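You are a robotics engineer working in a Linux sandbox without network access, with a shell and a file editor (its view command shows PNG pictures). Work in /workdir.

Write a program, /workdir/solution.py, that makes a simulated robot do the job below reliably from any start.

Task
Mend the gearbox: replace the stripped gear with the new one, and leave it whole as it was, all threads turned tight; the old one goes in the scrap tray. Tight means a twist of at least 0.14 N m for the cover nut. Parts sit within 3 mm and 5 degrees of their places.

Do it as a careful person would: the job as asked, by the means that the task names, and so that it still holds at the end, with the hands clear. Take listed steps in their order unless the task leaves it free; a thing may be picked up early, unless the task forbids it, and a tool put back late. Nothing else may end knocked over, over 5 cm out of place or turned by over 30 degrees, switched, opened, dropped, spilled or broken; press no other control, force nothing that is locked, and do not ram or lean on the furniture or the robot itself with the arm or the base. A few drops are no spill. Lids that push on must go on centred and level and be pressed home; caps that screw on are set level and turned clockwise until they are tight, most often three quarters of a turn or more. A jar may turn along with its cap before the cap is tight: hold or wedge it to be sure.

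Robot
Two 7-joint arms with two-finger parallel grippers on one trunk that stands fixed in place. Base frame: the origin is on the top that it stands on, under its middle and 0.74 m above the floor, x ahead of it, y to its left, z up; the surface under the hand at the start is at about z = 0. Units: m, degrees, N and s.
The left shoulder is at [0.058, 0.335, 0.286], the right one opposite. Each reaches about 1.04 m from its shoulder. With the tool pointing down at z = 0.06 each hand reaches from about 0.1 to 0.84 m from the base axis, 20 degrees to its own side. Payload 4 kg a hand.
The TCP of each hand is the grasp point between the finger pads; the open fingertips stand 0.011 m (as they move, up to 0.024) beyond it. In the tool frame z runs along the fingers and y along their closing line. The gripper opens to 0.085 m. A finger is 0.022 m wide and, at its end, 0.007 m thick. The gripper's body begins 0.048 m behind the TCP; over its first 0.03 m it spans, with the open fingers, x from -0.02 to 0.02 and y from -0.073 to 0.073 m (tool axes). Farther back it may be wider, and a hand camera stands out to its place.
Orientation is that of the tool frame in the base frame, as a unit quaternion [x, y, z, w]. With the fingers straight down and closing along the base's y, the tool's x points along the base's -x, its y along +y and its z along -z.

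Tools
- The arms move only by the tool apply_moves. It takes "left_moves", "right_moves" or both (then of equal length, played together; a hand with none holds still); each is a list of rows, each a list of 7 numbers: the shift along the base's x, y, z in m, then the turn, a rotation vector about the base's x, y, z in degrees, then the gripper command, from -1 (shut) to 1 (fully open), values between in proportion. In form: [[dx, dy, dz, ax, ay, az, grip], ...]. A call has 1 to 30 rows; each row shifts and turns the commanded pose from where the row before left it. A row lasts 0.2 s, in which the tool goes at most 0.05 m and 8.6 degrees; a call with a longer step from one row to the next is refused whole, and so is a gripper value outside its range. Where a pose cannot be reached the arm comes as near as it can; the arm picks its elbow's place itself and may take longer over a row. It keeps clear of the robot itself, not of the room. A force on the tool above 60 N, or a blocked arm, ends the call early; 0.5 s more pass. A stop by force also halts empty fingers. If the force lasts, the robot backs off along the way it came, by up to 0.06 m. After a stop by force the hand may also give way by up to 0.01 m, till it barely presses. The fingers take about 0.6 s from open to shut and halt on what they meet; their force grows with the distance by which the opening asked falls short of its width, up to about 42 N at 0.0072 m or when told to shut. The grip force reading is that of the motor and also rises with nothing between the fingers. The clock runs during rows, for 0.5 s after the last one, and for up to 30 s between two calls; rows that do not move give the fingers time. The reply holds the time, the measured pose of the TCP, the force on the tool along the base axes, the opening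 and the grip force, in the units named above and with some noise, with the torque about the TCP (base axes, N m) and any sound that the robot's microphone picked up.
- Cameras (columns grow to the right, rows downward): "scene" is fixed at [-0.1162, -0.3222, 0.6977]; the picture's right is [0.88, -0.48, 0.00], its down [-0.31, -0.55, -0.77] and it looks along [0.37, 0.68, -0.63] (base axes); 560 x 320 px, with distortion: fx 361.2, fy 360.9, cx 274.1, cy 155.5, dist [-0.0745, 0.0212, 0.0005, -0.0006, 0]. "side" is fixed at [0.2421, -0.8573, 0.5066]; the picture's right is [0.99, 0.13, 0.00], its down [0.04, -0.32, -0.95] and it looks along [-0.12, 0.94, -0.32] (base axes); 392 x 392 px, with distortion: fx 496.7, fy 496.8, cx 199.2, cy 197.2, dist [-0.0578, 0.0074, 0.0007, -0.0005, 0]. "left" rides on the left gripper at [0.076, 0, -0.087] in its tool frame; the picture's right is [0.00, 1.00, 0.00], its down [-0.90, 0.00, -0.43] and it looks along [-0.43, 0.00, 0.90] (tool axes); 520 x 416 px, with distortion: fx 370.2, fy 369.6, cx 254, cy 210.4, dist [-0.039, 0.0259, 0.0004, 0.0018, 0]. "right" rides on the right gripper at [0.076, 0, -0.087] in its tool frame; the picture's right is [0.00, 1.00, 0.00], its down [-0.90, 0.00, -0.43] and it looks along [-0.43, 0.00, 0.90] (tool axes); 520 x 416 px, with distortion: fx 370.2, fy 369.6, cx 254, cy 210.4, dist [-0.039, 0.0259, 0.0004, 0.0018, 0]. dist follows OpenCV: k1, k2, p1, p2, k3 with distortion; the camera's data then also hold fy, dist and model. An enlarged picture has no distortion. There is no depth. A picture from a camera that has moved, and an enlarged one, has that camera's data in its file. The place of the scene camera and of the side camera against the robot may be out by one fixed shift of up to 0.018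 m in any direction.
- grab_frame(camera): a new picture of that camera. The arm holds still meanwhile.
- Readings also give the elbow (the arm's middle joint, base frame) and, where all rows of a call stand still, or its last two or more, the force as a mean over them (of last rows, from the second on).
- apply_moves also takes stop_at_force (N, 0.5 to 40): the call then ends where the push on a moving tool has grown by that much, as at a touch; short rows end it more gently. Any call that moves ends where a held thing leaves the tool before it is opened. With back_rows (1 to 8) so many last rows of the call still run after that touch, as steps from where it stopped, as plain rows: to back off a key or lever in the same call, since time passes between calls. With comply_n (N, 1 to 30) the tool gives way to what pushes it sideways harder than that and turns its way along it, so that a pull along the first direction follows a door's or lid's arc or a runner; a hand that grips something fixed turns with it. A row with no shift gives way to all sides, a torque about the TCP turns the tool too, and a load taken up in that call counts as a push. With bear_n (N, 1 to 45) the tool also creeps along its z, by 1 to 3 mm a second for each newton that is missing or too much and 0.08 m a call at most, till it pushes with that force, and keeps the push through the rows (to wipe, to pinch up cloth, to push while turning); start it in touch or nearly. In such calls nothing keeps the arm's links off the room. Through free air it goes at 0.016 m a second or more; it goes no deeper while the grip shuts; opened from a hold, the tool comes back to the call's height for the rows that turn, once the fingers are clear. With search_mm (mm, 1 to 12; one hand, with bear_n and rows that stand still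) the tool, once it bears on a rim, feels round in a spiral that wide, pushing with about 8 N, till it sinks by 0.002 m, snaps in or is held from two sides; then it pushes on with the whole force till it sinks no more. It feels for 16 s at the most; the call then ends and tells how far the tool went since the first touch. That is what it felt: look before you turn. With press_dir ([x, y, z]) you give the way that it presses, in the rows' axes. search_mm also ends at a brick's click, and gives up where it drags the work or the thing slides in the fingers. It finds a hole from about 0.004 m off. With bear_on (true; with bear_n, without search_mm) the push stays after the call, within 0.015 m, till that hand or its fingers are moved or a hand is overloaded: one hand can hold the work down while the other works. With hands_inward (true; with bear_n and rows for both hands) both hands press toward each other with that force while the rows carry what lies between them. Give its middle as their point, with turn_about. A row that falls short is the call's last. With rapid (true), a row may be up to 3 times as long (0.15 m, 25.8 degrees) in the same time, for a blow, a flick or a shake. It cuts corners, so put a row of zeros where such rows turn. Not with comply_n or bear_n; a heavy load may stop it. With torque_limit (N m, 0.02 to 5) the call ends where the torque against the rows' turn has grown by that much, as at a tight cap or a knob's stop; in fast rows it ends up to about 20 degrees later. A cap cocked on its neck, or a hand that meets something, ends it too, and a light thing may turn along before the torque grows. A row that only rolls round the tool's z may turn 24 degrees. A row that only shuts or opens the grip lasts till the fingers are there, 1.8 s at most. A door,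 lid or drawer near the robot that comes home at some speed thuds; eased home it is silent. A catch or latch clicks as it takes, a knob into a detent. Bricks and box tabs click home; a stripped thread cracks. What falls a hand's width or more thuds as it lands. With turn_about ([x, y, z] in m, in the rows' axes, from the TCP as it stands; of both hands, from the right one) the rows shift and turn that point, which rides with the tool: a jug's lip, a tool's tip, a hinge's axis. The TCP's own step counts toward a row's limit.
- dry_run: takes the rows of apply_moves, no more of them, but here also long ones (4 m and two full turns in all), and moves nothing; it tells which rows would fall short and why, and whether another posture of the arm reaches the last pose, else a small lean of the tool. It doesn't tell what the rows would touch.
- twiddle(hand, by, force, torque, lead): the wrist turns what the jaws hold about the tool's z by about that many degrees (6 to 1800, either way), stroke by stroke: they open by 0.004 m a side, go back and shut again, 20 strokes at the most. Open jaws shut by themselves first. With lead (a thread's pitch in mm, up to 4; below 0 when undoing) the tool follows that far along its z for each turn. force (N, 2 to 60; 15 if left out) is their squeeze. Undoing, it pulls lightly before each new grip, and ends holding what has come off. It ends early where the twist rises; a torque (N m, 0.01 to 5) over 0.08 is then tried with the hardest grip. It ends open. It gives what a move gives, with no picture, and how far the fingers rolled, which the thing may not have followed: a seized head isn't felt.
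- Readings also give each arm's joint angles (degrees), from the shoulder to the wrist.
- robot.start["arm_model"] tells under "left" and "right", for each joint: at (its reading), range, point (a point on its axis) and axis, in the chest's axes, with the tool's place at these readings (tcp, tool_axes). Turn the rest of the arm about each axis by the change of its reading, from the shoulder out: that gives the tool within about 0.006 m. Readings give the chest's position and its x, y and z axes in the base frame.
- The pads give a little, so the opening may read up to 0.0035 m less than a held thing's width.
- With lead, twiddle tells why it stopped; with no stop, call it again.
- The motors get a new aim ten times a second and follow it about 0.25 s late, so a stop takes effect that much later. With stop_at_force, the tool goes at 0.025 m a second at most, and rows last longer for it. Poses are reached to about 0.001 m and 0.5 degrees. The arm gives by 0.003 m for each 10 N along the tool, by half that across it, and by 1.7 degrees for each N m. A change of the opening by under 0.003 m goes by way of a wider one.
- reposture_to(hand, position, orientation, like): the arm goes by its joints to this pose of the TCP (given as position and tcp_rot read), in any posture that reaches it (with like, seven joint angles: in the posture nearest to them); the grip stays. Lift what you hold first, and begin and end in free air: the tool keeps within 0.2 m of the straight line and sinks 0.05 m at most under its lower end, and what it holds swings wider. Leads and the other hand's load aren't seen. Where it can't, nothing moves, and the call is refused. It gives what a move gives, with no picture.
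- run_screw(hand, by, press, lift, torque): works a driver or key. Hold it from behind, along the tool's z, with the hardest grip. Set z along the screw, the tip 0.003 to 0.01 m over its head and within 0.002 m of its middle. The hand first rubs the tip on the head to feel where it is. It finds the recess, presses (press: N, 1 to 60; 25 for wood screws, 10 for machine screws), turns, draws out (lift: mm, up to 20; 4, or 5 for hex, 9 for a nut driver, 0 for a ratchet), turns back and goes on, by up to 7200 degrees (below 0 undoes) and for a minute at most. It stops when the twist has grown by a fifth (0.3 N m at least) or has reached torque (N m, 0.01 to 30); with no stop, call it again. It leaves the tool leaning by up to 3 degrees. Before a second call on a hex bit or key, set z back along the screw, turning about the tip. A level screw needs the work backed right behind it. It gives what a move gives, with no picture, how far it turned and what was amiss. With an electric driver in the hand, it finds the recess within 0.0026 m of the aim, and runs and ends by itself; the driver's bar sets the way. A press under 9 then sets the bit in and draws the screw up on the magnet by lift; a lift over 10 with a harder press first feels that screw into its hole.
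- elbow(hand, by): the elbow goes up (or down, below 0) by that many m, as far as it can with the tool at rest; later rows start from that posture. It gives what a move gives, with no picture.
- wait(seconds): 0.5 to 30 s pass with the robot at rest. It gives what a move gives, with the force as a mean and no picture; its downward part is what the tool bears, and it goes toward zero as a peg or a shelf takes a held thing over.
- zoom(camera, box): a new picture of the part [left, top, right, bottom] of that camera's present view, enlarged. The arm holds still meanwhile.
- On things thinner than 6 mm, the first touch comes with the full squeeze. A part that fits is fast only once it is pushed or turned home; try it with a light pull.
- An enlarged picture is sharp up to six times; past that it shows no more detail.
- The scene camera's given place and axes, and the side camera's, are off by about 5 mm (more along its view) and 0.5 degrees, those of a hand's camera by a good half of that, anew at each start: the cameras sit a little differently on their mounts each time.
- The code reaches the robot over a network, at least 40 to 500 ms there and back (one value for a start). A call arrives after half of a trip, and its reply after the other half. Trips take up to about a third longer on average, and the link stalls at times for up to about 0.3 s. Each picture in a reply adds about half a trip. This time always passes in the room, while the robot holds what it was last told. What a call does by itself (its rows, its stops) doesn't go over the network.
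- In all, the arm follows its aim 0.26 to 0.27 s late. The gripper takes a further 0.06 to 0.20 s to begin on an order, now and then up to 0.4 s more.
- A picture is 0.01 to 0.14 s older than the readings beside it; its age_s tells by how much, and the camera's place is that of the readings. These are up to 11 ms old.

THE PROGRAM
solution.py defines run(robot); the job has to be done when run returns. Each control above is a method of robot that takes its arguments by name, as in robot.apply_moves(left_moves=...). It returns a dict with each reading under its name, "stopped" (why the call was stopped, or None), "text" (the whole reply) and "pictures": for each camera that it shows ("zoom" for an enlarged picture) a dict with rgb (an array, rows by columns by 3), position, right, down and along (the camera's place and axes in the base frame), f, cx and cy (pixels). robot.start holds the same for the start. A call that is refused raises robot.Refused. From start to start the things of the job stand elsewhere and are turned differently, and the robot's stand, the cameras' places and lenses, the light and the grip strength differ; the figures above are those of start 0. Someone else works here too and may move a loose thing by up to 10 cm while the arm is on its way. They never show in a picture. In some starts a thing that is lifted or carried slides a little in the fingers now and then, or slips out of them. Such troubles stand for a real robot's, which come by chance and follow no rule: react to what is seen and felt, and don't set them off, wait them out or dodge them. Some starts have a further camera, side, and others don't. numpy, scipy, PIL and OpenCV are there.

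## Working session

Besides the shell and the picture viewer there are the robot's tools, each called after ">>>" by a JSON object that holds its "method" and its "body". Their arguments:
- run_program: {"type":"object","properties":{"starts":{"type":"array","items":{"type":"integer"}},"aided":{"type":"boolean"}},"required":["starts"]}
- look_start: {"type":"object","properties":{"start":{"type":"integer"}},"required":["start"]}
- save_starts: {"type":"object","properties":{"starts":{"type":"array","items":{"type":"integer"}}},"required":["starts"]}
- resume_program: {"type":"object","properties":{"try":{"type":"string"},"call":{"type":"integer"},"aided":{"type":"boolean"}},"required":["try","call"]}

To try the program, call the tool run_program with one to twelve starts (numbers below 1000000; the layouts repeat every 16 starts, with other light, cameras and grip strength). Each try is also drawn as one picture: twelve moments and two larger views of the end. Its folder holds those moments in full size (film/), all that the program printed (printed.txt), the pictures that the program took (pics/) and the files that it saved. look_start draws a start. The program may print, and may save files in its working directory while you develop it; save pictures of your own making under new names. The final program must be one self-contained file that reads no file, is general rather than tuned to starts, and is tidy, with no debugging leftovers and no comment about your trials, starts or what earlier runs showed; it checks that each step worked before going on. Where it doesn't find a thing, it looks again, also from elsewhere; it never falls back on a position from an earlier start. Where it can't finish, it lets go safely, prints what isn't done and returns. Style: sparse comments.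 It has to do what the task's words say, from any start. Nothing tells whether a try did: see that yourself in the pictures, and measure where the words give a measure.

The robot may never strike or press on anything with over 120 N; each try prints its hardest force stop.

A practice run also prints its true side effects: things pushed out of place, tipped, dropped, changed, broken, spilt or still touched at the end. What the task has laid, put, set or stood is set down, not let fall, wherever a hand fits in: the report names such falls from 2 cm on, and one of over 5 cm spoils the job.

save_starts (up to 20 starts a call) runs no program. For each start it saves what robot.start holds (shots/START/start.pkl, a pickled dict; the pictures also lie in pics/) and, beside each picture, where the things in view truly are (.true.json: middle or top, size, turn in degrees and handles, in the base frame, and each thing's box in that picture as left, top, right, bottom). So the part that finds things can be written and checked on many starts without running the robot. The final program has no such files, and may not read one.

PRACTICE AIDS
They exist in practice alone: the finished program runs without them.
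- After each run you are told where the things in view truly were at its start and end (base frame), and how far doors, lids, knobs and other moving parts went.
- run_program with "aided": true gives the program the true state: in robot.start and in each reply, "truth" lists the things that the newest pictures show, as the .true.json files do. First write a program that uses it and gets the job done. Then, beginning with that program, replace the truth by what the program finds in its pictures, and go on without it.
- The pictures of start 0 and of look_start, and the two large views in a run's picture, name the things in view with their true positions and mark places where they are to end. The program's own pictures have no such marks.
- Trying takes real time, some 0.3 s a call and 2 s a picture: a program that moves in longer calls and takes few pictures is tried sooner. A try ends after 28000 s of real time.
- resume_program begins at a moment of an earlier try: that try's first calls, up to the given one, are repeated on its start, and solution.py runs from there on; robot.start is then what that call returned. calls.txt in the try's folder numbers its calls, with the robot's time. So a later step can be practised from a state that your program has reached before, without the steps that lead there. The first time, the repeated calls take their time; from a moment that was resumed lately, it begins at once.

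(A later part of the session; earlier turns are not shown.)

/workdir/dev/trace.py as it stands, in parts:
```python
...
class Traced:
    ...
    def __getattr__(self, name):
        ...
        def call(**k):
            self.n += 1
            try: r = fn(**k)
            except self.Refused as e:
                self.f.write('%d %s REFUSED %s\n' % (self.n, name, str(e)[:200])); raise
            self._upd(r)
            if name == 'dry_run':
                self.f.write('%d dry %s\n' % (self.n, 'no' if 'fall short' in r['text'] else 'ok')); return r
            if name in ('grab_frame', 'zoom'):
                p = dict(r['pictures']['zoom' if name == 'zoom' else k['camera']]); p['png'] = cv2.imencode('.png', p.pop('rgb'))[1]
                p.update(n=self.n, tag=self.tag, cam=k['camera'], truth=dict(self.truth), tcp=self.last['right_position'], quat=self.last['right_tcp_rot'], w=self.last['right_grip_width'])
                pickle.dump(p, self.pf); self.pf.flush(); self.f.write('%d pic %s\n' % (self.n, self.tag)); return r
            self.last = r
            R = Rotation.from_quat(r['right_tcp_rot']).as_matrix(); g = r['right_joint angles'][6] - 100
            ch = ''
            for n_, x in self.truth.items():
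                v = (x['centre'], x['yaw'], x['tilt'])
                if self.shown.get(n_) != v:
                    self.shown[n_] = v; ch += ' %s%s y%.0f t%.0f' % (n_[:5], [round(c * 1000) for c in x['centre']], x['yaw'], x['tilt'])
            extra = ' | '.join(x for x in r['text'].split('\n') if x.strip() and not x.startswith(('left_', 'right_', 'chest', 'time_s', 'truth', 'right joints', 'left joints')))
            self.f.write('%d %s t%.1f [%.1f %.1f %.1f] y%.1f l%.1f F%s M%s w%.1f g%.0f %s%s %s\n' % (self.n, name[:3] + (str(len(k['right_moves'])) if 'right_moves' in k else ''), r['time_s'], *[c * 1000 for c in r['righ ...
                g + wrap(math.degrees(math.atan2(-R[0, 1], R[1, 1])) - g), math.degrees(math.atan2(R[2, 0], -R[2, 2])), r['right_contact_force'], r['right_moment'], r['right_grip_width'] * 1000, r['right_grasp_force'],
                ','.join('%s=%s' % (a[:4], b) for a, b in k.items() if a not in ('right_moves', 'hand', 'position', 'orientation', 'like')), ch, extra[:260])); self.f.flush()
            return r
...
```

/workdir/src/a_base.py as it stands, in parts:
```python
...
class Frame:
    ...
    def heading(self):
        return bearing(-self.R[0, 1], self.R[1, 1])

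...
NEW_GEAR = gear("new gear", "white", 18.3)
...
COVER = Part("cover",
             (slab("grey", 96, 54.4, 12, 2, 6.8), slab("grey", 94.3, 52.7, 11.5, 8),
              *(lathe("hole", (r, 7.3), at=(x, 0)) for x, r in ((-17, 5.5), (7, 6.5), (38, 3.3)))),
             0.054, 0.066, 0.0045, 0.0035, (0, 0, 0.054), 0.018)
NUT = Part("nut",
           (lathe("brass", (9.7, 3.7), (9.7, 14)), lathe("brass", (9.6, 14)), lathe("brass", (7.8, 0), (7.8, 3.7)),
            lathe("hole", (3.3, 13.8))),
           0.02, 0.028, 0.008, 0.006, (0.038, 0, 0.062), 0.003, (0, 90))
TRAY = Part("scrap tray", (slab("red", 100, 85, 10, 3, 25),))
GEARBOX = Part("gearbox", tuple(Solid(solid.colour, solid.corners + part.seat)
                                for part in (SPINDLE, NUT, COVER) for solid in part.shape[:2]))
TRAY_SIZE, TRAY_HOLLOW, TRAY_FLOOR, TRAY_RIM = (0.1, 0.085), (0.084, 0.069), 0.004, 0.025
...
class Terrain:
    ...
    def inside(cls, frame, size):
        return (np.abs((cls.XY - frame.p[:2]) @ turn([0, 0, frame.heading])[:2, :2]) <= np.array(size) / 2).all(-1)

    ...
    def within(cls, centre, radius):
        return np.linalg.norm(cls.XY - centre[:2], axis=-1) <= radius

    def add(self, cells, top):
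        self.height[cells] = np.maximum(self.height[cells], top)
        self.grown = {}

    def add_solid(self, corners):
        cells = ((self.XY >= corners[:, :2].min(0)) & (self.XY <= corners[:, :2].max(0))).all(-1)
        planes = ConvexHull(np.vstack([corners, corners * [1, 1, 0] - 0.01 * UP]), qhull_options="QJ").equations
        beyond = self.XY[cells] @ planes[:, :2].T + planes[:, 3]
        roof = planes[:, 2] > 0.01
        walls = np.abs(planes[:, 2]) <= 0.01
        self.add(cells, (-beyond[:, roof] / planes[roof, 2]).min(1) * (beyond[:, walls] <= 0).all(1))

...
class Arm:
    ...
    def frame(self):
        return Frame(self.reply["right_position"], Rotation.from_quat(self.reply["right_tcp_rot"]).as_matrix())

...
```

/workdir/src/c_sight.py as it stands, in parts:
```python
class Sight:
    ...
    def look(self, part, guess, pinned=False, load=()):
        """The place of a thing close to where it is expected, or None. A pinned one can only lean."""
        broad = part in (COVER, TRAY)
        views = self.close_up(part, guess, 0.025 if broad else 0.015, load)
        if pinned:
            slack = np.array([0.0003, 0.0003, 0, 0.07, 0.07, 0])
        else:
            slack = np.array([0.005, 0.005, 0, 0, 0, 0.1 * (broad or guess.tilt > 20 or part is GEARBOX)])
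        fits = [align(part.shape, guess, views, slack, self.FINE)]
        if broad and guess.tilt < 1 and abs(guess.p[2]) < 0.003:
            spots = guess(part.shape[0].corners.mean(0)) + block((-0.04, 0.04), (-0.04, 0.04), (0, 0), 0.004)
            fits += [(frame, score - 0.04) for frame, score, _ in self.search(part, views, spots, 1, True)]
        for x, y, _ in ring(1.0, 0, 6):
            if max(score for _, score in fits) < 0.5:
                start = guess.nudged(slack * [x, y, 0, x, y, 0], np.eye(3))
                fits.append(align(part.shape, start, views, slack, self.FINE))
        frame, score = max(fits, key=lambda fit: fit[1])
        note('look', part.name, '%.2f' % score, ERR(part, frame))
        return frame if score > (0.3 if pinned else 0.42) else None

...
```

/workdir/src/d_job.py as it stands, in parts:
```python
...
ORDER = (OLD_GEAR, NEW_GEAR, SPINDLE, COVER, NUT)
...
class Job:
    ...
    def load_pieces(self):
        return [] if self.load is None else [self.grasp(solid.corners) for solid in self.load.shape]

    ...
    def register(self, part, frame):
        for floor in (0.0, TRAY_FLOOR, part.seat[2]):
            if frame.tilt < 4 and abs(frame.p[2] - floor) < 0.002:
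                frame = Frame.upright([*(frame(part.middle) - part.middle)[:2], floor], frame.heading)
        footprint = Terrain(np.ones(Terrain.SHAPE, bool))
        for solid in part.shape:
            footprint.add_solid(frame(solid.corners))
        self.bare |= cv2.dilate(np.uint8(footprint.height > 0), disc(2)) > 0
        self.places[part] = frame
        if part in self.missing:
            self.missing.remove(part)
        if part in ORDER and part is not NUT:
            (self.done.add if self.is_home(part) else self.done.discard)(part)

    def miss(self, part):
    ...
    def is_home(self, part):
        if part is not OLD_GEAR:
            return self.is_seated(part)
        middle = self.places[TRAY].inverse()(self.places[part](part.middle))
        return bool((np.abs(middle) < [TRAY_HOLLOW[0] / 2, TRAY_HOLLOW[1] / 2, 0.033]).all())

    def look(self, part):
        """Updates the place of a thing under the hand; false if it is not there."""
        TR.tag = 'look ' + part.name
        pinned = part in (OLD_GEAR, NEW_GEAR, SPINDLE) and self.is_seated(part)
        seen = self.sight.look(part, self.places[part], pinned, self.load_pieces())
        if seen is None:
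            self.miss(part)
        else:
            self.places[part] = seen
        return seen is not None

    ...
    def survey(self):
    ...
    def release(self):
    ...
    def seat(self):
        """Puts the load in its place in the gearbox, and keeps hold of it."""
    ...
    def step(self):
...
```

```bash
            note('chart', part.name, [('%.2f %.2f' % item[1:], ERR(part, item[0])) for item in found[:2]])
            if found and found[0][1] > 0.3 and found[0][2] > 0.35:
                self.register(part, found[0][0])
            else:
                self.miss(part)

    # Picking up

    def grips(self, part):
        """Attitudes of the hand that close square across the part, the handiest first."""
        frame, now = self.places[part], self.arm.pose[3]
        axis, options = frame.R[:, 2], []
        first = frame.heading if part is COVER else bearing(axis[1], axis[0]) if frame.tilt > 8 else self.box.heading
        step = 180 if part is COVER else 15
        for yaw in np.arange((first + 290) % step - 290, 80, step):
            across = turn([0, 0, -yaw]) @ axis
            roll = wrap(bearing(across[1], across[2]), 180)
            if abs(roll) > 25:
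                continue
            along = attitude(yaw, 0, roll).T @ -axis
            straight = bearing(along[0], along[2])
            for lean in (straight + np.arange(-25, 26, 12.5) if frame.tilt < 8 else np.arange(-35, 66, 10)):
                slant = wrap(lean - straight)
                ends = [1.5 * strain(slant) if frame.tilt < 60 else strain(slant)]
                ends += [strain(wrap(slant + side * rest)) + 0.1 for rest in part.rests[1:] for side in (-1, 1)
                         if rest < frame.tilt - 40]
                cost = max(strain(lean), min(ends)) + abs(roll) / 60 + (abs(yaw - now) + abs(yaw + 240) / 2) / 2000
                cost += 0.4 * (part is COVER and abs(wrap(yaw - frame.heading)) > 90)
                cost += sum(p is part and abs(yaw - y) < 25 and abs(lean - l) < 15 for p, y, l in self.failed_grips)
                options.append((cost, yaw, lean, roll))
        return [option[1:] for option in sorted(options)]

    def grip_pose(self, part, frame, angles, offset=0.0, depth=None):
        pad = [offset, 0, tip_reach(part.width) - (depth or part.depth)]
        return np.r_[frame(part.contact * UP) - attitude(*angles) @ pad, angles]

    def approach(self, part):
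        """Brings the open hand over the part; gives that pose and the one in which to close."""
        frame, ground, around = self.places[part], self.terrain(), self.terrain(part)
        opened = hand_points(part.opening)
        fingers, tries = np.vstack([opened, hand_points(part.width)]), 0
        for angles in self.grips(part):
            corner = -0.0065 * np.sign(angles[1])
            pads = ((0, part.depth), (0, 0.005), (corner / 2, 0.005), (corner, 0.0045)) if frame.tilt > 20 else ((0, part.depth),)
            poses = [self.grip_pose(part, frame, angles, *pad) for pad in pads]
            pose = next((pose for pose in poses if self.admits(around, pose, fingers)), None)
            if pose is None:
                continue
            hover = pose - np.r_[0.03 * attitude(*angles)[:, 2], 0, 0, 0]
            hover += RISE * np.clip(0.006 - ground.gap(Frame.of_hand(hover)(opened), 0.004), 0, 0.04)
            if all(self.admits(around, between, opened) for between in np.linspace(hover, pose, 8)):
                if self.go(hover, [pose], ground):
                    return hover, pose
                tries += 1
                if tries > 30:
                    break
        self.miss(part)
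        raise NoWay(f"the {part.name} is out of reach")

    def take_hold(self, part, frame):
        """Notes the part as held; the pads have centred and squared it."""
        held = self.arm.frame.inverse() * frame
        R = turn([0, -bearing(held.R[0, 2], -held.R[2, 2]), 0]) @ DOWN
        if part is COVER and held.R[1, 1] < 0:
            R = R @ turn([0, 0, 180])
        self.load, self.grasp = part, Frame(held(part.contact * UP) * [1, 0, 1] - part.contact * R[:, 2], R)
        self.done.discard(part)
        self.parked.discard(part)

    def pick(self, part):
        arm = self.arm
        note('== pick', part.name)
        arm.grip(part.opening)
        for _ in range(4):
            planned = self.places[part]
            self.make_room(planned.p)
            hover, pose = self.approach(part)
            if not self.look(part):
                raise Trouble(f"the {part.name} is not where it was")
            seen = self.places[part]
            if np.linalg.norm(seen(part.corners) - planned(part.corners), axis=1).max() < 0.005:
                break
        else:
            self.miss(part)
            raise Trouble(f"the {part.name} keeps moving")
        hover, pose = (arm.pose_of(seen * planned.inverse() * Frame.of_hand(old)) for old in (hover, pose))
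        arm.follow([hover])
        arm.settle(hover, 0.001)
        touched = arm.follow([pose], 0.005, stop_at_force=4)
        if not touched:
            arm.settle(pose)
        if distance(arm.frame.p, pose[:3]) < 0.0035:
            arm.grip(0.0)
            if abs(arm.width - part.width) < 0.003:
                self.take_hold(part, seen)
                TR.tag = 'held ' + part.name
                self.grasp = self.sight.held(part, self.grasp, False)
                return self.draw(0.038 if seen.p[2] > 0.015 else 0.01)
            arm.grip(part.opening)
        self.failed_grips.append((part, *pose[3:5]))
        arm.follow([hover], 0.01)
        raise Trouble(f"no hold on the {part.name}")

    def check_load(self):
        part = self.load
        if part is not None and self.arm.width < part.width - 0.004:
            self.places[part], self.load = self.arm.frame * self.grasp, None
            self.miss(part)
            raise Trouble(f"the {part.name} has slipped out")

    def draw(self, by):
        stopped = self.arm.shift(by * UP, 0.004, stop_at_force=10)
        self.check_load()
        if stopped:
            self.arm.play([self.arm.row()] * 5, comply_n=1)
            if self.arm.shift(by * UP, 0.003, stop_at_force=15, comply_n=2):
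                self.check_load()
                raise Trouble(f"the {self.load.name} sticks")

    # Putting down

    @property
    def slant(self):
        """The hand's lean that holds the load upright."""
        return bearing(self.grasp.R[0, 2], -self.grasp.R[2, 2])

    def hold_pose(self, point, yaw, tilt=0.0):
        """The pose that puts the load at the point; the cover's yaw is its own heading."""
        angles = [yaw, wrap(self.slant + tilt), 0.0]
        if self.load is COVER:
            angles[0] -= wrap(Frame(R=attitude(0, self.slant) @ self.grasp.R).heading, 180)
        pose = np.r_[point - attitude(*angles) @ self.grasp.p, angles]
        return pose + RISE * max(0.0, 0.0008 - Frame.of_hand(pose)(hand_points(self.load.width))[:, 2].min())

    def ways_to(self, point):
        now = self.arm.pose[3]
        if self.load is COVER:
            yaws = np.arange(-720, 361, 360) + self.box.heading + 180 * (self.grasp.R[1, 1] < 0)
        else:
            yaws = np.arange(-720, 361, 15) + self.box.heading
        return [(point, yaw, 0) for yaw in sorted(yaws[(yaws > -292) & (yaws < 80)], key=lambda yaw: abs(yaw - now) + abs(yaw + 240) / 2)]

    def free_spots(self):
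        """Ways to set the load down on the bench, upright if it can be and else as it would lie."""
        part, ground = self.load, self.terrain()
        ground.add(ground.inside(self.places[TRAY], TRAY_SIZE), TRAY_RIM)
        for point in self.failed_spots + [self.places[NEW_GEAR].p] * (part is not NEW_GEAR):
            ground.add(ground.within(point, 0.035), 0.05)
        grid = block((0.0, 0.34), (-0.14, 0.48), (0, 0), 0.01)
        for rest in part.rests:
            options, tried = [], []
            for tilt in {rest, -rest}:
                if strain(wrap(self.slant + tilt)) > 1.15:
                    continue
                for yaw in range(-270, -89 if abs(self.slant) < 30 else 61, 15 if part is COVER else 30):
                    R = attitude(yaw, self.slant + tilt) @ self.grasp.R
                    origin = -(part.corners @ R.T)[:, 2].min() * UP if rest else np.zeros(3)
                    hand = Frame.of_hand(self.hold_pose(origin, yaw, tilt))
                    thing = (hand * self.grasp)(part.points)
                    near = grid[ground.gap(grid[:, None] + thing, 0.008) > -0.002]
                    points = np.vstack([hand(hand_points(part.opening + 0.01)), thing]) + 0.003 * UP
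                    room = sum(ground.gap(near[:, None] + points, margin) > 0 for margin in (0.006, 0.012, 0.018, 0.024))
                    cost = np.linalg.norm(near - self.box.p, axis=1) - 0.03 * room + abs(yaw - self.arm.pose[3]) * 0.0003
                    cost += 2 * np.maximum(0, 0.2 - np.linalg.norm(near[:, :2] - self.arm.left_base, axis=1))
                    options += [(c, yaw, tilt, *spot) for c, spot in zip(cost[room > 0], near[room > 0] + origin)]
            for _, yaw, tilt, *point in sorted(options):
                if all(distance(point, other) > 0.03 or abs(yaw - other_yaw) > 30 for other, other_yaw in tried):
                    tried.append((point, yaw))
                    yield np.array(point), yaw, tilt
                    if len(tried) > 20:
                        break

    def bring(self, ways, above):
        """Carries the load over the first of the places that can be reached, and checks how it sits in the fingers."""
        part, ground = self.load, self.terrain()
        fingers = np.vstack([hand_points(part.opening), hand_points(part.width)])
        for way in ways:
            pose = self.hold_pose(*way)
            hover = pose + above * RISE
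            hover += RISE * np.clip(0.006 - ground.gap(Frame.of_hand(hover)(self.body()), 0.004), 0, 0.04)
            if self.admits(ground, pose, fingers) and self.go(hover, [pose], ground):
                TR.tag = 'held ' + part.name
                self.grasp = self.sight.held(part, self.grasp, True)
                return way
        raise NoWay(f"there is no way to put the {part.name} down")

    def lower(self, way, entry):
        """Lowers the load till it rests, letting it find its guide; true if it got all the way down."""
        arm, goal = self.arm, self.hold_pose(*way)
        mouth = goal + (entry + 0.003) * RISE

        def short():
            self.check_load()
            return arm.pose[2] - goal[2]

        if not arm.follow([mouth], 0.005, stop_at_force=4):
            arm.settle(mouth, 0.0004)
            arm.shift(-(short() + 0.003) * UP, 0.002, stop_at_force=3)
        if entry:
            arm.play([arm.row()] * 12, bear_n=5, comply_n=1.5, press_dir=[0, 0, -1])
            if 0.002 < short() < entry + 0.002:
                note('SEARCH', 1000 * short())
                arm.play([arm.row()] * 2, bear_n=8, search_mm=4, press_dir=[0, 0, -1])
        note('short', 1000 * short())
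        return abs(short()) < (0.002 if entry else 0.0035)

    def release(self):
        part, arm = self.load, self.arm
        frame = arm.frame * self.grasp
        arm.grip(part.opening)
        self.load = None
        self.register(part, frame)
        arm.shift(0.03 * UP)
        return self.look(part)

    def set_down(self):
        part = self.load
        note('== set down', part.name)
        way = self.bring(self.free_spots(), 0.05)
        if not self.lower(way, 0):
            self.arm.shift(0.03 * UP)
            before, self.grasp = self.grasp, self.sight.held(part, self.grasp, True)
            if distance(before.p, self.grasp.p) < 0.002 or not self.lower(way, 0):
                self.failed_spots.append(way[0])
                raise Trouble(f"the {part.name} does not come down to the bench")
        self.release()
        if way[2]:
            self.miss(part)

    def put_in(self, host, offset, entry):
        """Puts the load in the tray or in the parked cover, wherever that is by now."""
        note('== put in', host.name)
        for _ in range(4):
            point = self.places[host](offset)
            self.make_room(point)
            way = self.bring(self.ways_to(point), 0.045)
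            if not self.look(host):
                raise Trouble(f"the {host.name} is not where it was")
            way = (self.places[host](offset), *way[1:])
            if distance(point, way[0]) < 0.005:
                self.arm.follow([self.hold_pose(*way) + 0.03 * RISE], 0.01)
                if self.lower(way, entry):
                    return self.release()
                self.draw(0.02)
        raise NoWay(f"the {self.load.name} does not go into the {host.name}")

    def seat(self):
        """Puts the load in its place in the gearbox, and keeps hold of it."""
        part, arm = self.load, self.arm
        note('== seat', part.name)
        point = self.box([*part.seat[:2], STUD_TOP - part.entry] if part is NUT else part.seat)
        self.make_room(self.box(NUT.seat))
        for _ in range(3):
            way = self.bring(self.ways_to(point), 0.016 if part is NUT else 0.045)
            if part is COVER:
                top = self.places[SPINDLE](0.059 * UP) - self.box(SPINDLE.seat)
                over_spindle = self.hold_pose(point + top * [1, 1, 0] + 0.036 * UP, way[1])
                arm.follow([over_spindle])
                arm.settle(over_spindle)
                arm.shift(-0.012 * UP, 0.002, stop_at_force=3)
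            if self.lower(way, part.entry):
                return way
            self.draw(max(0.005, self.hold_pose(*way)[2] + 0.04 - arm.pose[2]))
        if part is not NEW_GEAR:
            self.done.discard(ORDER[ORDER.index(part) - 1])
        raise Trouble(f"the {part.name} does not go home")

    # The nut

    def nut_pose(self, foot, yaw):
        """The fingers stay well above the cover, lest they drag it round."""
        return self.grip_pose(NUT, Frame([*self.box(NUT.seat)[:2], foot + 0.002]), (yaw, 0, 0))

    def reach_nut(self, foot):
        """Brings the open fingers round the nut on its stud; gives the yaws between which they can turn it."""
        arm = self.arm
        self.make_room(self.box(NUT.seat))
        arm.grip(NUT.opening)
        if distance(arm.frame.p, self.nut_pose(foot, 0)[:3]) > 0.006:
            if not any(self.go(self.nut_pose(foot + 0.026, yaw), [self.nut_pose(foot, yaw)]) for yaw in (-210, -180, -240, -135)):
                raise NoWay("the nut is out of reach")
            pose = self.nut_pose(foot, arm.pose[3])
            arm.settle(pose + 0.026 * RISE, 0.001)
            if arm.follow([pose], 0.005, stop_at_force=4):
                self.miss(NUT)
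                raise Trouble("the fingers met something beside the nut")
        now = arm.pose[3]
        low, high = (next((yaw for yaw in yaws if arm.reaches([self.nut_pose(foot, yaw)])), now)
                     for yaws in (range(-285, int(now), 15), range(max(-90, int(now)), int(now), -15)))
        if high - low < 45:
            raise NoWay("there is no room to turn the nut")
        note('span', low, high)
        return low, min(high, low + 192)

    def regrip_nut(self, foot, yaw):
        arm, goal = self.arm, self.nut_pose(foot, yaw)
        arm.set_opening(NUT.opening)
        arm.play([arm.row(), arm.row(goal[:3] - arm.frame.p), *arm.stroke(yaw - arm.pose[3], 0, 24)])
        arm.settle(goal, 0.0009)
        arm.grip(0.0)
        if abs(arm.width - NUT.width) > 0.003:
            arm.grip(NUT.opening)
            self.miss(NUT)
            raise Trouble("no hold on the nut")

    def unscrew(self):
        note('== unscrew')
        arm, foot = self.arm, self.places[NUT].p[2]
        self.done.discard(NUT)
        low, high = self.reach_nut(foot)
        rise = (high - low) / 360 * PITCH
        for turned in np.arange(0, 3600, high - low):
            self.regrip_nut(foot, low)
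            arm.play(arm.stroke(high - low, rise, 24 if turned else 8))
            foot = min(foot + rise, STUD_TOP - NUT.entry)
            self.places[NUT] = self.box * Frame([*NUT.seat[:2], foot])
            gripped = arm.frame
            if not arm.shift(0.005 * UP, 0.001, stop_at_force=4) or arm.width < NUT.width - 0.004:
                note('turned', turned + high - low)
                self.take_hold(NUT, arm.frame * gripped.inverse() * self.places[NUT])
                return self.draw(0.005)
        raise Trouble("the nut does not come off")

    def run_down(self, low, high):
        """Screws the nut on till it meets the cover."""
        arm, foot, jams = self.arm, self.places[NUT].p[2], 0
        turned = 0.0
        while turned < 3600 and jams < 3:
            self.regrip_nut(foot, high)
            if turned < 350 and foot > NUT.seat[2] + 0.004:
                stopped = arm.play(arm.stroke(low - high, 0, 8), bear_n=4, comply_n=2)
            else:
                stopped = arm.play(arm.stroke(low - high, (low - high) / 360 * PITCH, 12), torque_limit=0.08)
            angle = max(high - arm.pose[3], 10)
            turned, foot = turned + angle, max(foot - angle / 360 * PITCH, NUT.seat[2])
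            self.places[NUT] = self.box * Frame([*NUT.seat[:2], foot])
            if stopped:
                if self.nut_gap() < 0.002:
                    return True
                jams += 1
        return False

    def nut_gap(self):
        TR.tag = 'gap nut'
        seat = self.box * Frame(NUT.seat)
        views = self.sight.close_up(NUT, seat, 0.015)
        fits = [align(NUT.shape, seat * Frame(gap * UP), views, [0.0002, 0.0002, 0.004, 0, 0, 0], Sight.FINE[1:])
                for gap in (0, 0.003, 0.006)]
        frame, score = max(fits, key=lambda fit: fit[1])
        note('nut gap', 1000 * (frame.p[2] - seat.p[2]), '%.2f' % score, ERR(NUT, frame))
        return frame.p[2] - seat.p[2] if score > 0.4 else math.inf

    def tighten(self):
        note('== tighten')
        arm = self.arm
        low, high = self.reach_nut(self.places[NUT].p[2])
        if not self.run_down(low, high):
            self.unscrew()
            raise Trouble("the nut does not run down its thread")
        # A weak grip slips on the knurl and takes more strokes to draw the nut tight.
        note('== slip')
        strokes, firm = int(np.clip(round(12 - arm.reply["right_grasp_force"] / 4), 2, 9)), 0
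        for _ in range(strokes):
            self.regrip_nut(NUT.seat[2], min(high, (low + high) / 2 + 30))
            firm += bool(arm.play(arm.stroke(-min(60, high - low), 0, 2), torque_limit=0.25))
            note('twist', arm.reply["right_moment"][2])
            if firm == 2:
                break
        arm.grip(NUT.opening)
        arm.shift(0.045 * UP)
        arm.grip(0.085)

    def check_closed(self):
        if not any(self.go((*self.box.p[:2], 0.13, yaw, 0, 0)) for yaw in (-270, -225, -180)):
            raise NoWay("the gearbox cannot be looked at")
        if not self.look(COVER) or not self.is_seated(COVER):
            self.done.discard(COVER)
            raise Trouble("the cover has shifted under the nut")
        if self.nut_gap() > 0.0025:
            self.miss(NUT)
            raise Trouble("the nut is not down on the cover")

    # The course of the job

    def take(self, part):
        if self.load not in (None, part):
            self.park(self.load)
        if self.load is None:
            if part is NUT and self.is_seated(NUT):
                self.unscrew()
            else:
                self.pick(part)

    def park(self, part):
        self.take(part)
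        try:
            if part is SPINDLE and COVER in self.parked and self.places[COVER].tilt < 3:
                self.put_in(COVER, (NUT.seat[0], 0, 0.001), SPINDLE.entry)
        except NoWay:
            pass
        if self.load is not None:
            self.set_down()
        self.parked.add(part)

    def install(self, part):
        if part is not NUT or self.load is not None or not self.is_seated(NUT):
            self.take(part)
            if abs(self.slant) > 27:
                return self.park(part)
            try:
                if part is OLD_GEAR:
                    return self.put_in(TRAY, TRAY_FLOOR * UP, 0)
                way = self.seat()
            except NoWay:
                self.park(part)
                raise
            if part is not NUT:
                self.release()
                return self.register(part, self.places[part]) if part not in self.missing else None
            self.load, self.places[NUT] = None, Frame(way[0])
        self.tighten()
        self.check_closed()
        self.done.add(NUT)

    def step(self):
        if self.missing:
            return self.find(self.missing[0])
        wanted = next(part for part in ORDER if part not in self.done)
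        for part in reversed(ORDER[max(ORDER.index(wanted) + 1, 2):]):
            if part not in self.parked:
                return self.park(part)
        self.install(wanted)

    def back_off(self):
        """After a failed step: up and away, with whatever is still in the fingers."""
        if self.load is None and self.arm.width > 0.004:
            self.arm.grip(max(self.arm.width + 0.008, 0.0425 * (self.arm.command + 1)))
        if self.arm.pose[2] < 0.14:
            self.arm.shift(0.035 * UP, 0.005, stop_at_force=10)

    def work(self):
        troubles = 0
        for _ in range(60):
            if len(self.done) == len(ORDER) and not self.missing:
                return
            try:
                self.check_load()
                if self.box is None:
                    self.survey()
                else:
                    self.step()
            except Trouble as trouble:
                print(f"{trouble}.".capitalize()); note('TROUBLE', trouble)
                self.back_off()
                troubles += 1
                if troubles > 14:
                    break
        raise Stuck("too much has gone wrong")

    def leave(self):
        """Sets down what is still held and takes the hand clear."""
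        for _ in range(3):
            try:
                self.check_load()
                if self.load is not None:
                    self.set_down()
            except Trouble:
                self.back_off()
        if self.load is not None:
            self.arm.shift(-min(self.arm.pose[2], 0.3) * UP, 0.004, stop_at_force=3)
            self.arm.grip(self.load.opening)
        self.arm.shift(max(0.0, 0.22 - self.arm.pose[2]) * UP, 0.02)
        self.arm.grip(0.085)


def run(robot):
    job = Job(robot)
    try:
        job.work()
        print("The gearbox is mended.")
    except (Stuck, robot.Refused) as reason:
        print(f"Not finished: {reason}. Not in place: {', '.join(part.name for part in ORDER if part not in job.done)}.")
    job.leave()
E
cat > ../dev/trace2.py <<'E'


def ERR(part, frame):
    x = TR.truth.get(NAMES.get(part.name, part.name))
    if x is None: return 'at %s t%.0f h%.1f' % (np.round(1000 * frame(part.middle), 1).tolist(), frame.tilt, frame.heading)
    h = part.corners[:, 2].max()
    return 'err %s t%.0f/%.0f' % (np.round(1000 * (frame([0, 0, h / 2]) - x['centre']), 1).tolist(), frame.tilt, x['tilt'])
E
cat > ../dev/build.sh <<'E'
#!/bin/bash
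cd /workdir; cat src/a_base.py src/b_view.py src/c_sight.py src/d_job.py $@ dev/trace2.py dev/trace.py > solution.py; python3 -m py_compile solution.py
E
chmod +x ../dev/build.sh; ../dev/build.sh; python3 -m pyflakes ../solution.py 2>&1 | head
```

```text
python3.13: No module named pyflakes
```

```bash
cd /workdir; grep -h "left the\|leaves\|no longer" runs/029_*/log.txt | cut -c1-330 | head -3
python3 - <<'E'
import re
def sub(path, a, b, n=1):
    s=open(path).read(); assert a in s, a; open(path,'w').write(s.replace(a,b,n))
A,C,D='src/a_base.py','src/c_sight.py','src/d_job.py'
sub(A,', qhull_options="QJ")',')')
sub(C,' or part is GEARBOX)',')')
sub(D,'> -0.1\n','> -0.15\n')
sub(D,'''        for floor in (0.0, TRAY_FLOOR, part.seat[2]):
''','''        for floor in (0.0, TRAY_FLOOR, *[COVER.seat[2]] * (part is COVER)):
''')
sub(D,'''        if part in ORDER and part is not NUT:
            (self.done.add if self.is_home(part) else self.done.discard)(part)
''','''        self.review(part)

    def review(self, part):
        if part in ORDER and part is not NUT:
            (self.done.add if self.is_home(part) else self.done.discard)(part)
''')
sub(D,'''        seen = self.sight.look(part, self.places[part], pinned, self.load_pieces())
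''','''        guess = Frame(self.box(part.seat), self.places[part].R) if pinned else self.places[part]
        seen = self.sight.look(part, guess, pinned, self.load_pieces())
''')
sub(D,'''        return self.look(part)

    def set_down''','''        if self.look(part):
            self.review(part)

    def set_down''')
sub(D,'''                self.release()
                return self.register(part, self.places[part]) if part not in self.missing else None
''','''                return self.release()
''')
sub(D,'''                if self.box is None:
                    self.survey()
                else:
                    self.step()
''','''                self.step()
''')
sub(D,'''    def step(self):
''','''    def step(self):
        if TRAY not in self.places and TRAY not in self.missing:
            return self.survey()
''')
sub(D,'''        ground.add(ground.inside(self.places[TRAY], TRAY_SIZE), TRAY_RIM)
        for point in self.failed_spots + [self.places[NEW_GEAR].p] * (part is not NEW_GEAR):
            ground.add(ground.within(point, 0.035), 0.05)
''','''        for other, frame in self.places.items():
            if other is TRAY:
                ground.add(ground.inside(frame, TRAY_SIZE), TRAY_RIM)
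            elif other is not part and other in (NEW_GEAR, NUT):
                ground.add(ground.within(frame(other.middle), other.radius + 0.008), 0.05)
        for point in self.failed_spots:
            ground.add(ground.within(point, 0.035), 0.05)
''')
sub(D,"the cover's yaw is its own heading.","the cover is kept square to the yaw.")
sub('dev/trace.py',"""'no' if 'fall short' in r['text'] else 'ok'))""","""'no %d: ' % len(k['right_moves']) + r['text'].replace('\\n', ' | ')[:300] if 'fall short' in r['text'] else 'ok'))""")
E
dev/build.sh
```

```text
414 app30 t543.7 [161.0 228.9 100.3] y-180.2 l0.1 F[0.0, -0.5, 1.0] M[-0.03, 0.02, 0.02] w12.3 g0 torq=0.2 stopped in row 8 (right hand): the held thing left the tool; the commanded pose is now the measured one
373 app30 t564.7 [160.9 228.4 100.3] y-180.0 l0.3 F[0.0, -0.8, 1.0] M[0.04, 0.01, -0.02] w12.0 g0 torq=0.2 nut[160, 228, 69] y39 t0 stopped in row 7 (right hand): the held thing left the tool; the commanded pose is now the measured one
378 app5 t570.7 [159.6 229.5 100.2] y-174.0 l-0.0 F[0.8, -0.4, 0.7] M[0.01, -0.01, -0.02] w11.8 g0  stopped in row 4 (right hand): the held thing left the tool; the commanded pose is now the measured one
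```

>>> {"method": "run_program", "body": {"starts": [0,5], "aided": true}}

```text
start 0: the program ran to its end; ended at 766 s after 1639 calls; force stops 0; side effects: none; picture: runs/031_start0/film.png
truly, at the start (base frame, m): new gear middle [0.262, 0.419, 0.024], turned -95.0 degrees; clutch spindle middle [0.16, 0.173, 0.057], turned -90.0 degrees; gear cover middle [0.16, 0.19, 0.058], turned -90.0 degrees; cover nut middle [0.16, 0.228, 0.069], turned -90.0 degrees; stripped gear middle [0.16, 0.197, 0.046], turned -90.0 degrees; scrap tray top [0.177, 0.039, 0.004], turned -106.0 degrees; gearbox leaflet middle [0.391, 0.153, 0.133], turned -89.0 degrees; scrap tray middle [0.177, 0.039, 0.013], turned -106.0 degrees; former cheek middle [0.213, -0.192, 0.02], turned -88.0 degrees; former cheek middle [0.125, -0.192, 0.02], turned -90.0 degrees; cheek rest middle [0.125, -0.192, 0.009], turned -90.0 degrees; gear block middle [0.17, 0.335, 0.009], turned -90.0 degrees; coil former leaflet middle [0.384, -0.36, 0.133], turned -90.0 degrees
truly, at the end (base frame, m): new gear middle [0.16, 0.197, 0.046], turned -95.0 degrees; clutch spindle middle [0.16, 0.173, 0.057], turned -90.0 degrees; gear cover middle [0.16, 0.19, 0.058], turned -90.0 degrees; cover nut middle [0.16, 0.228, 0.069], turned -20.0 degrees; stripped gear middle [0.178, 0.041, 0.028], turned -91.0 degrees; scrap tray top [0.177, 0.039, 0.004], turned -106.0 degrees; gear block middle [0.17, 0.335, 0.009], turned -90.0 degrees; scrap tray middle [0.177, 0.039, 0.013], turned -106.0 degrees; gearbox leaflet middle [0.395, 0.155, 0.133], turned -91.0 degrees; former cheek middle [0.125, -0.192, 0.02], turned -90.0 degrees; former cheek middle [0.213, -0.192,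 0.02], turned -88.0 degrees; cheek rest middle [0.125, -0.192, 0.009], turned -90.0 degrees
The new gear is out of reach.
The new gear is out of reach.
The hand was stopped on its way.
The gearbox is mended.
sim 766 s, real 2000 s, 1639 calls

start 5: the program ran to its end; ended at 770 s after 662 calls; force stops 0; side effects: none; picture: runs/031_start5/film.png
truly, at the start (base frame, m): new gear middle [0.229, 0.102, 0.024], turned -15.0 degrees; clutch spindle middle [0.16, 0.223, 0.057], turned -90.0 degrees; gear cover middle [0.16, 0.24, 0.058], turned -90.0 degrees; cover nut middle [0.16, 0.278, 0.069], turned -90.0 degrees; stripped gear middle [0.16, 0.247, 0.046], turned -90.0 degrees; scrap tray top [0.071, 0.169, 0.004], turned -8.0 degrees; gearbox leaflet middle [0.385, 0.264, 0.133], turned -88.0 degrees; former cheek middle [0.213, -0.142, 0.02], turned -88.0 degrees; coil former leaflet middle [0.384, -0.31, 0.133], turned -90.0 degrees; gear block middle [0.17, 0.385, 0.009], turned -90.0 degrees; former cheek middle [0.125, -0.142, 0.02], turned -90.0 degrees
truly, at the end (base frame, m): new gear middle [0.16, 0.247, 0.046], turned -16.0 degrees; clutch spindle middle [0.16, 0.222, 0.057], turned -90.0 degrees; gear cover middle [0.16, 0.239, 0.058], turned -90.0 degrees; cover nut middle [0.16, 0.278, 0.069], turned -73.0 degrees; stripped gear middle [0.072, 0.169, 0.028], turned -90.0 degrees; scrap tray top [0.071, 0.169, 0.004], turned -8.0 degrees; scrap tray middle [0.071, 0.169, 0.013], turned -8.0 degrees; gear block middle [0.17, 0.385, 0.009], turned -90.0 degrees; gearbox leaflet middle [0.385, 0.264, 0.133], turned -88.0 degrees; former cheek middle [0.125, -0.142, 0.02], turned -90.0 degrees; former cheek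 middle [0.213, -0.142, 0.02], turned -88.0 degrees; cheek rest middle [0.125, -0.142, 0.009], turned -90.0 degrees; former cheek middle [0.037, -0.142, 0.02], turned -92.0 degrees
The nut has slipped out.
The hand was stopped on its way.
The gearbox is mended.
sim 770 s, real 1196 s, 662 calls
```

```bash
cd /workdir; grep "^#" runs/031_start0/log.txt | grep -v "rest area" | cut -c1-170; grep "dry no" runs/031_start0/log.txt | cut -c1-330 | sed -n '1p;20p;100p;400p'
```

```text
# calibrated 5 0.638 [0.1596, 0.1899, -0.0] 89.7828 [-0.0016, 0.0001, -0.0019, 0.0019, -0.0043, -0.0034]
# chart scrap tray [('0.45 0.61', 'err [-0.2, 1.9, -0.5] t0/0'), ('0.45 0.61', 'err [-0.2, 1.9, -0.5] t0/0')]
# chart new gear [('0.34 0.61', 'err [0.6, -0.8, 0.0] t0/0'), ('0.15 0.53', 'err [48.5, -307.1, 0.0] t0/0')]
# == unscrew
# span -285 -90
# turned 2304
# == set down nut
# held nut 0.80 err [-0.1, -0.2, 0.1] t0/0 change [-0.1, -0.1, 0.4]
# short -0.4008
# look nut 0.83 err [0.1, 0.7, -0.0] t0/0
# == pick cover
# look cover 0.60 err [-0.3, 0.4, -0.0] t0/0
# held cover 0.57 err [-0.6, 0.2, -0.1] t1/0 change [0.3, 0.2, 0.1]
# == set down cover
# held cover 0.59 err [0.2, 0.5, -1.0] t0/0 change [0.1, -0.3, 0.7]
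# short -0.7189
# look cover 0.67 err [0.5, -0.0, 0.0] t0/0
# == pick spindle
# look spindle 0.67 err [-0.2, -0.2, -0.5] t0/0
# held spindle 0.63 err [0.7, -0.6, -0.5] t0/1 change [0.9, 0.1, 0.0]
# == put in cover
# held spindle 0.72 err [0.6, -0.1, -0.7] t0/0 change [0.0, -0.0, 0.2]
# look cover 0.69 err [-0.4, 0.3, -0.0] t0/0
# short -0.4662
# look spindle 0.67 err [-0.4, 0.5, -1.5] t0/0
# == pick stripped gear
# look stripped gear 0.70 err [-0.4, 0.1, -0.0] t0/0
# held stripped gear 0.66 err [-0.4, 0.2, -0.0] t0/0 change [-0.3, 0.1, 0.0]
# == put in scrap tray
# held stripped gear 0.68 err [-0.2, -0.3, 0.9] t0/1 change [-0.0, 0.2, -0.9]
# look scrap tray 0.84 err [0.2, 0.8, -0.5] t0/0
# short 1.0013
# look stripped gear 0.65 err [-0.6, -0.2, 0.0] t0/0
# == pick new gear
# TROUBLE the new gear is out of reach
# == find new gear
# guesses [('0.50 0.63', 'err [-1.6, -0.5, -12.8] t163/0'), ('0.44 0.64', 'err [-0.2, -2.2, 3.6] t1/0'), ('0.38 0.64', 'err [-3.0, -6.5, 3.2] t33/0'), ('0.21 0.39', 'err 
# inspect new gear [('0.52 0.66', 'err [-0.0, -0.3, -16.0] t175/0'), ('0.40 0.69', 'err [1.7, -4.8, 0.9] t32/0'), ('0.40 0.69', 'err [1.6, -4.8, 0.8] t32/0')]
# == pick new gear
# TROUBLE the new gear is out of reach
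# == find new gear
# guesses [('0.37 0.68', 'err [3.4, -6.3, 2.7] t33/0'), ('0.37 0.68', 'err [1.3, -7.2, 1.7] t35/0'), ('0.37 0.68', 'err [0.8, -7.0, 1.7] t34/0'), ('0.20 0.40', 'err [-180
# TROUBLE the hand was stopped on its way
# == find new gear
# guesses [('0.48 0.66', 'err [-1.2, -0.0, -15.5] t168/0'), ('0.36 0.67', 'err [1.1, -6.4, 1.0] t35/0'), ('0.36 0.67', 'err [1.1, -6.4, 1.0] t35/0'), ('0.20 0.45', 'err [
# inspect new gear [('0.51 0.66', 'err [0.4, -0.7, 1.4] t2/0'), ('0.43 0.67', 'err [2.5, -4.2, 1.9] t27/0'), ('0.42 0.67', 'err [1.6, -4.5, 0.4] t30/0')]
# == pick new gear
# look new gear 0.49 err [0.2, -0.5, 0.0] t0/0
# held new gear 0.59 err [0.4, 0.1, -0.0] t0/0 change [0.3, 0.1, 0.0]
# == seat new gear
# held new gear 0.40 err [-0.1, 0.4, 0.5] t1/0 change [-0.0, 0.0, -0.7]
# short 0.6714
# look new gear 0.48 err [0.1, -0.2, -0.0] t1/0
# == pick spindle
# look spindle 0.63 err [-0.2, -0.3, -1.5] t0/0
# held spindle 0.55 err [0.1, -0.3, -1.5] t0/1 change [0.9, 0.0, -0.0]
# == seat spindle
# held spindle 0.67 err [0.0, 0.5, -1.5] t1/0 change [0.1, 0.0, 0.2]
# short -0.7851
# look spindle 0.57 err [-0.2, -0.2, -0.5] t1/0
# == pick cover
# look cover 0.68 err [0.6, 0.2, -0.0] t0/0
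# held cover 0.68 err [0.3, 0.1, -0.0] t0/0 change [0.7, -0.3, 0.0]
# == seat cover
# held cover 0.62 err [-0.5, -0.1, -0.1] t1/0 change [-0.8, 0.4, -0.0]
# short -0.2141
# look cover 0.58 err [0.2, 0.7, -0.0] t0/0
# == pick nut
# look nut 0.82 err [0.2, 0.6, -0.0] t0/0
# held nut 0.81 err [0.3, 0.5, -0.0] t0/0 change [0.1, 0.1, 0.0]
# == seat nut
# held nut 0.80 err [-0.0, 0.3, -0.8] t1/0 change [-0.0, -0.1, 1.3]
# short -1.3466
# == tighten
# span -285 -90
# nut gap -0.0441 0.77 err [-0.2, -0.2, -0.0] t0/0
# == slip
# twist -0.06
# twist -0.09
# look cover 0.55 err [0.2, 0.1, -0.0] t0/0
# nut gap -0.6908 0.84 err [-0.1, -0.1, -0.7] t0/0
10 dry no 2: right hand would fall short: row 2 (row 2: joint 4 at its end (1 is at the shoulder); short by 0.04 m and 4.0 degrees; no clear posture reaches the last pose from here; it does with the tool turned by [30.0, -5.0, 0.0] degrees about the base axes)
203 dry no 5: right hand would fall short: row 2, 3, 4, 5 (row 2: joint 4 at its end (1 is at the shoulder); short by 0.053 m and 0.0 degrees; no clear posture reaches the last pose from here; it does with the tool turned by [30.0, 0.0, 0.0] degrees about the base axes)
283 dry no 8: right hand would fall short: row 6, 7, 8 (row 6: joint 4 at its end (1 is at the shoulder); short by 0.045 m and 0.0 degrees; no clear posture reaches the last pose from here; it does with the tool turned by [26.0, 15.0, 0.0] degrees about the base axes)
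594 dry no 5: right hand would fall short: row 4, 5 (row 4: joint 4 at its end (1 is at the shoulder); short by 0.097 m and 32.0 degrees; no clear posture reaches the last pose from here; it does with the tool turned by [27.0, 0.0, -13.0] degrees about the base axes)
```

```bash
cd /workdir; for s in 0 5; do grep -v " dry " runs/031_start$s/log.txt | grep -B4 -A2 "TROUBLE the hand\|TROUBLE the nut has" | cut -c1-300; echo; done; grep -v " dry " runs/031_start0/log.txt | grep -B1 "gearb\[" | cut -c1-200
```

```text
888 pic around new gear
# guesses [('0.37 0.68', 'err [3.4, -6.3, 2.7] t33/0'), ('0.37 0.68', 'err [1.3, -7.2, 1.7] t35/0'), ('0.37 0.68', 'err [0.8, -7.0, 1.7] t34/0'), ('0.20 0.40', 'err [-180.1, -114.7, -14.5] t43/0')]
964 app30 t403.8 [255.5 335.4 177.5] y-183.0 l-13.2 F[0.5, -0.6, 0.9] M[-0.06, 0.02, 0.01] w85.4 g0  gearb[393, 154, 133] y-90 t0 right hand out of reach, approached as far as the arm can: row 29 (row 29: joint 4 at its end (1 is at the shoulder); short by 0.008 m and 4.0 degrees)
965 app6 t405.9 [270.4 383.6 129.4] y-213.0 l-21.4 F[-0.5, -0.5, 0.3] M[0.04, -0.03, 0.02] w85.4 g0  
# TROUBLE the hand was stopped on its way
966 app8 t408.1 [269.9 382.2 163.7] y-213.1 l-21.3 F[-0.2, 0.8, -0.3] M[0.01, -0.03, -0.03] w85.4 g0 stop=10 
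# == find new gear

# turned 360
66 app2 t85.7 [160.9 277.9 91.4] y-150.5 l0.3 F[0.5, 5.1, -9.0] M[0.09, -0.07, 0.03] w20.1 g40 stop=10 
# == set down nut
68 app13 t88.9 [162.6 261.9 135.4] y-153.6 l0.9 F[-0.3, 0.3, -0.7] M[-0.02, 0.0, 0.01] w0.0 g33  nut[160, 277, 70] y-98 t0 stopped in row 5 (right hand): the held thing left the tool; the commanded pose is now the measured one
# TROUBLE the nut has slipped out
69 app8 t91.1 [162.3 262.2 171.7] y-153.9 l1.1 F[0.6, -0.6, 0.7] M[0.0, 0.0, 0.02] w0.0 g33 stop=10 
# == find nut
--
106 pic inspect nut
111 app19 t118.8 [160.5 245.0 170.4] y-90.2 l-0.2 F[0.5, 0.5, 0.2] M[0.01, -0.03, 0.01] w84.9 g0  forme[37, -142, 20] y-92 t0 
112 pic inspect nut
132 app13 t121.8 [163.6 254.0 174.8] y-111.4 l-6.0 F[0.0, 0.8, -0.3] M[0.01, 0.0, -0.02] w84.9 g0  right hand out of reach, approached as far as the arm can: row 5 (row 5: the arm would meet the other arm; short by 0.003 m and 8.0 degrees)
# TROUBLE the hand was stopped on its way
# == find nut
134 app5 t123.7 [159.7 247.7 210.8] y-89.6 l0.2 F[0.9, -0.7, -0.2] M[-0.02, -0.01, -0.01] w84.9 g0  forme[213, -142, 20] y-88 t0 

1 rep t3.1 [373.7 42.7 244.9] y0.1 l-0.0 F[-0.5, -0.5, -0.1] M[0.01, 0.03, 0.0] w84.9 g0  new g[262, 419, 24] y-95 t0 spind[160, 173, 57] y-90 t0 cover[160, 190, 58] y-90 t0 nut[160, 228, 69] y-90 t0 
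--
885 pic around new gear
887 app8 t388.8 [344.2 335.6 177.5] y-44.7 l25.3 F[-1.3, 1.1, 2.1] M[0.01, -0.1, 0.1] w85.4 g0  gearb[393, 155, 133] y-90 t0 
--
# guesses [('0.37 0.68', 'err [3.4, -6.3, 2.7] t33/0'), ('0.37 0.68', 'err [1.3, -7.2, 1.7] t35/0'), ('0.37 0.68', 'err [0.8, -7.0, 1.7] t34/0'), ('0.20 0.40', 'err [-180.1, -114.7, -14.5] t43/0')]
964 app30 t403.8 [255.5 335.4 177.5] y-183.0 l-13.2 F[0.5, -0.6, 0.9] M[-0.06, 0.02, 0.01] w85.4 g0  gearb[393, 154, 133] y-90 t0 right hand out of reach, approached as far as the arm can: row 29 (row
--
1307 pic inspect new gear
1309 app8 t465.3 [309.9 370.7 87.7] y-44.9 l24.6 F[-1.7, 0.5, 2.6] M[-0.15, -0.2, 0.02] w85.4 g0  gearb[395, 155, 133] y-91 t0 
```

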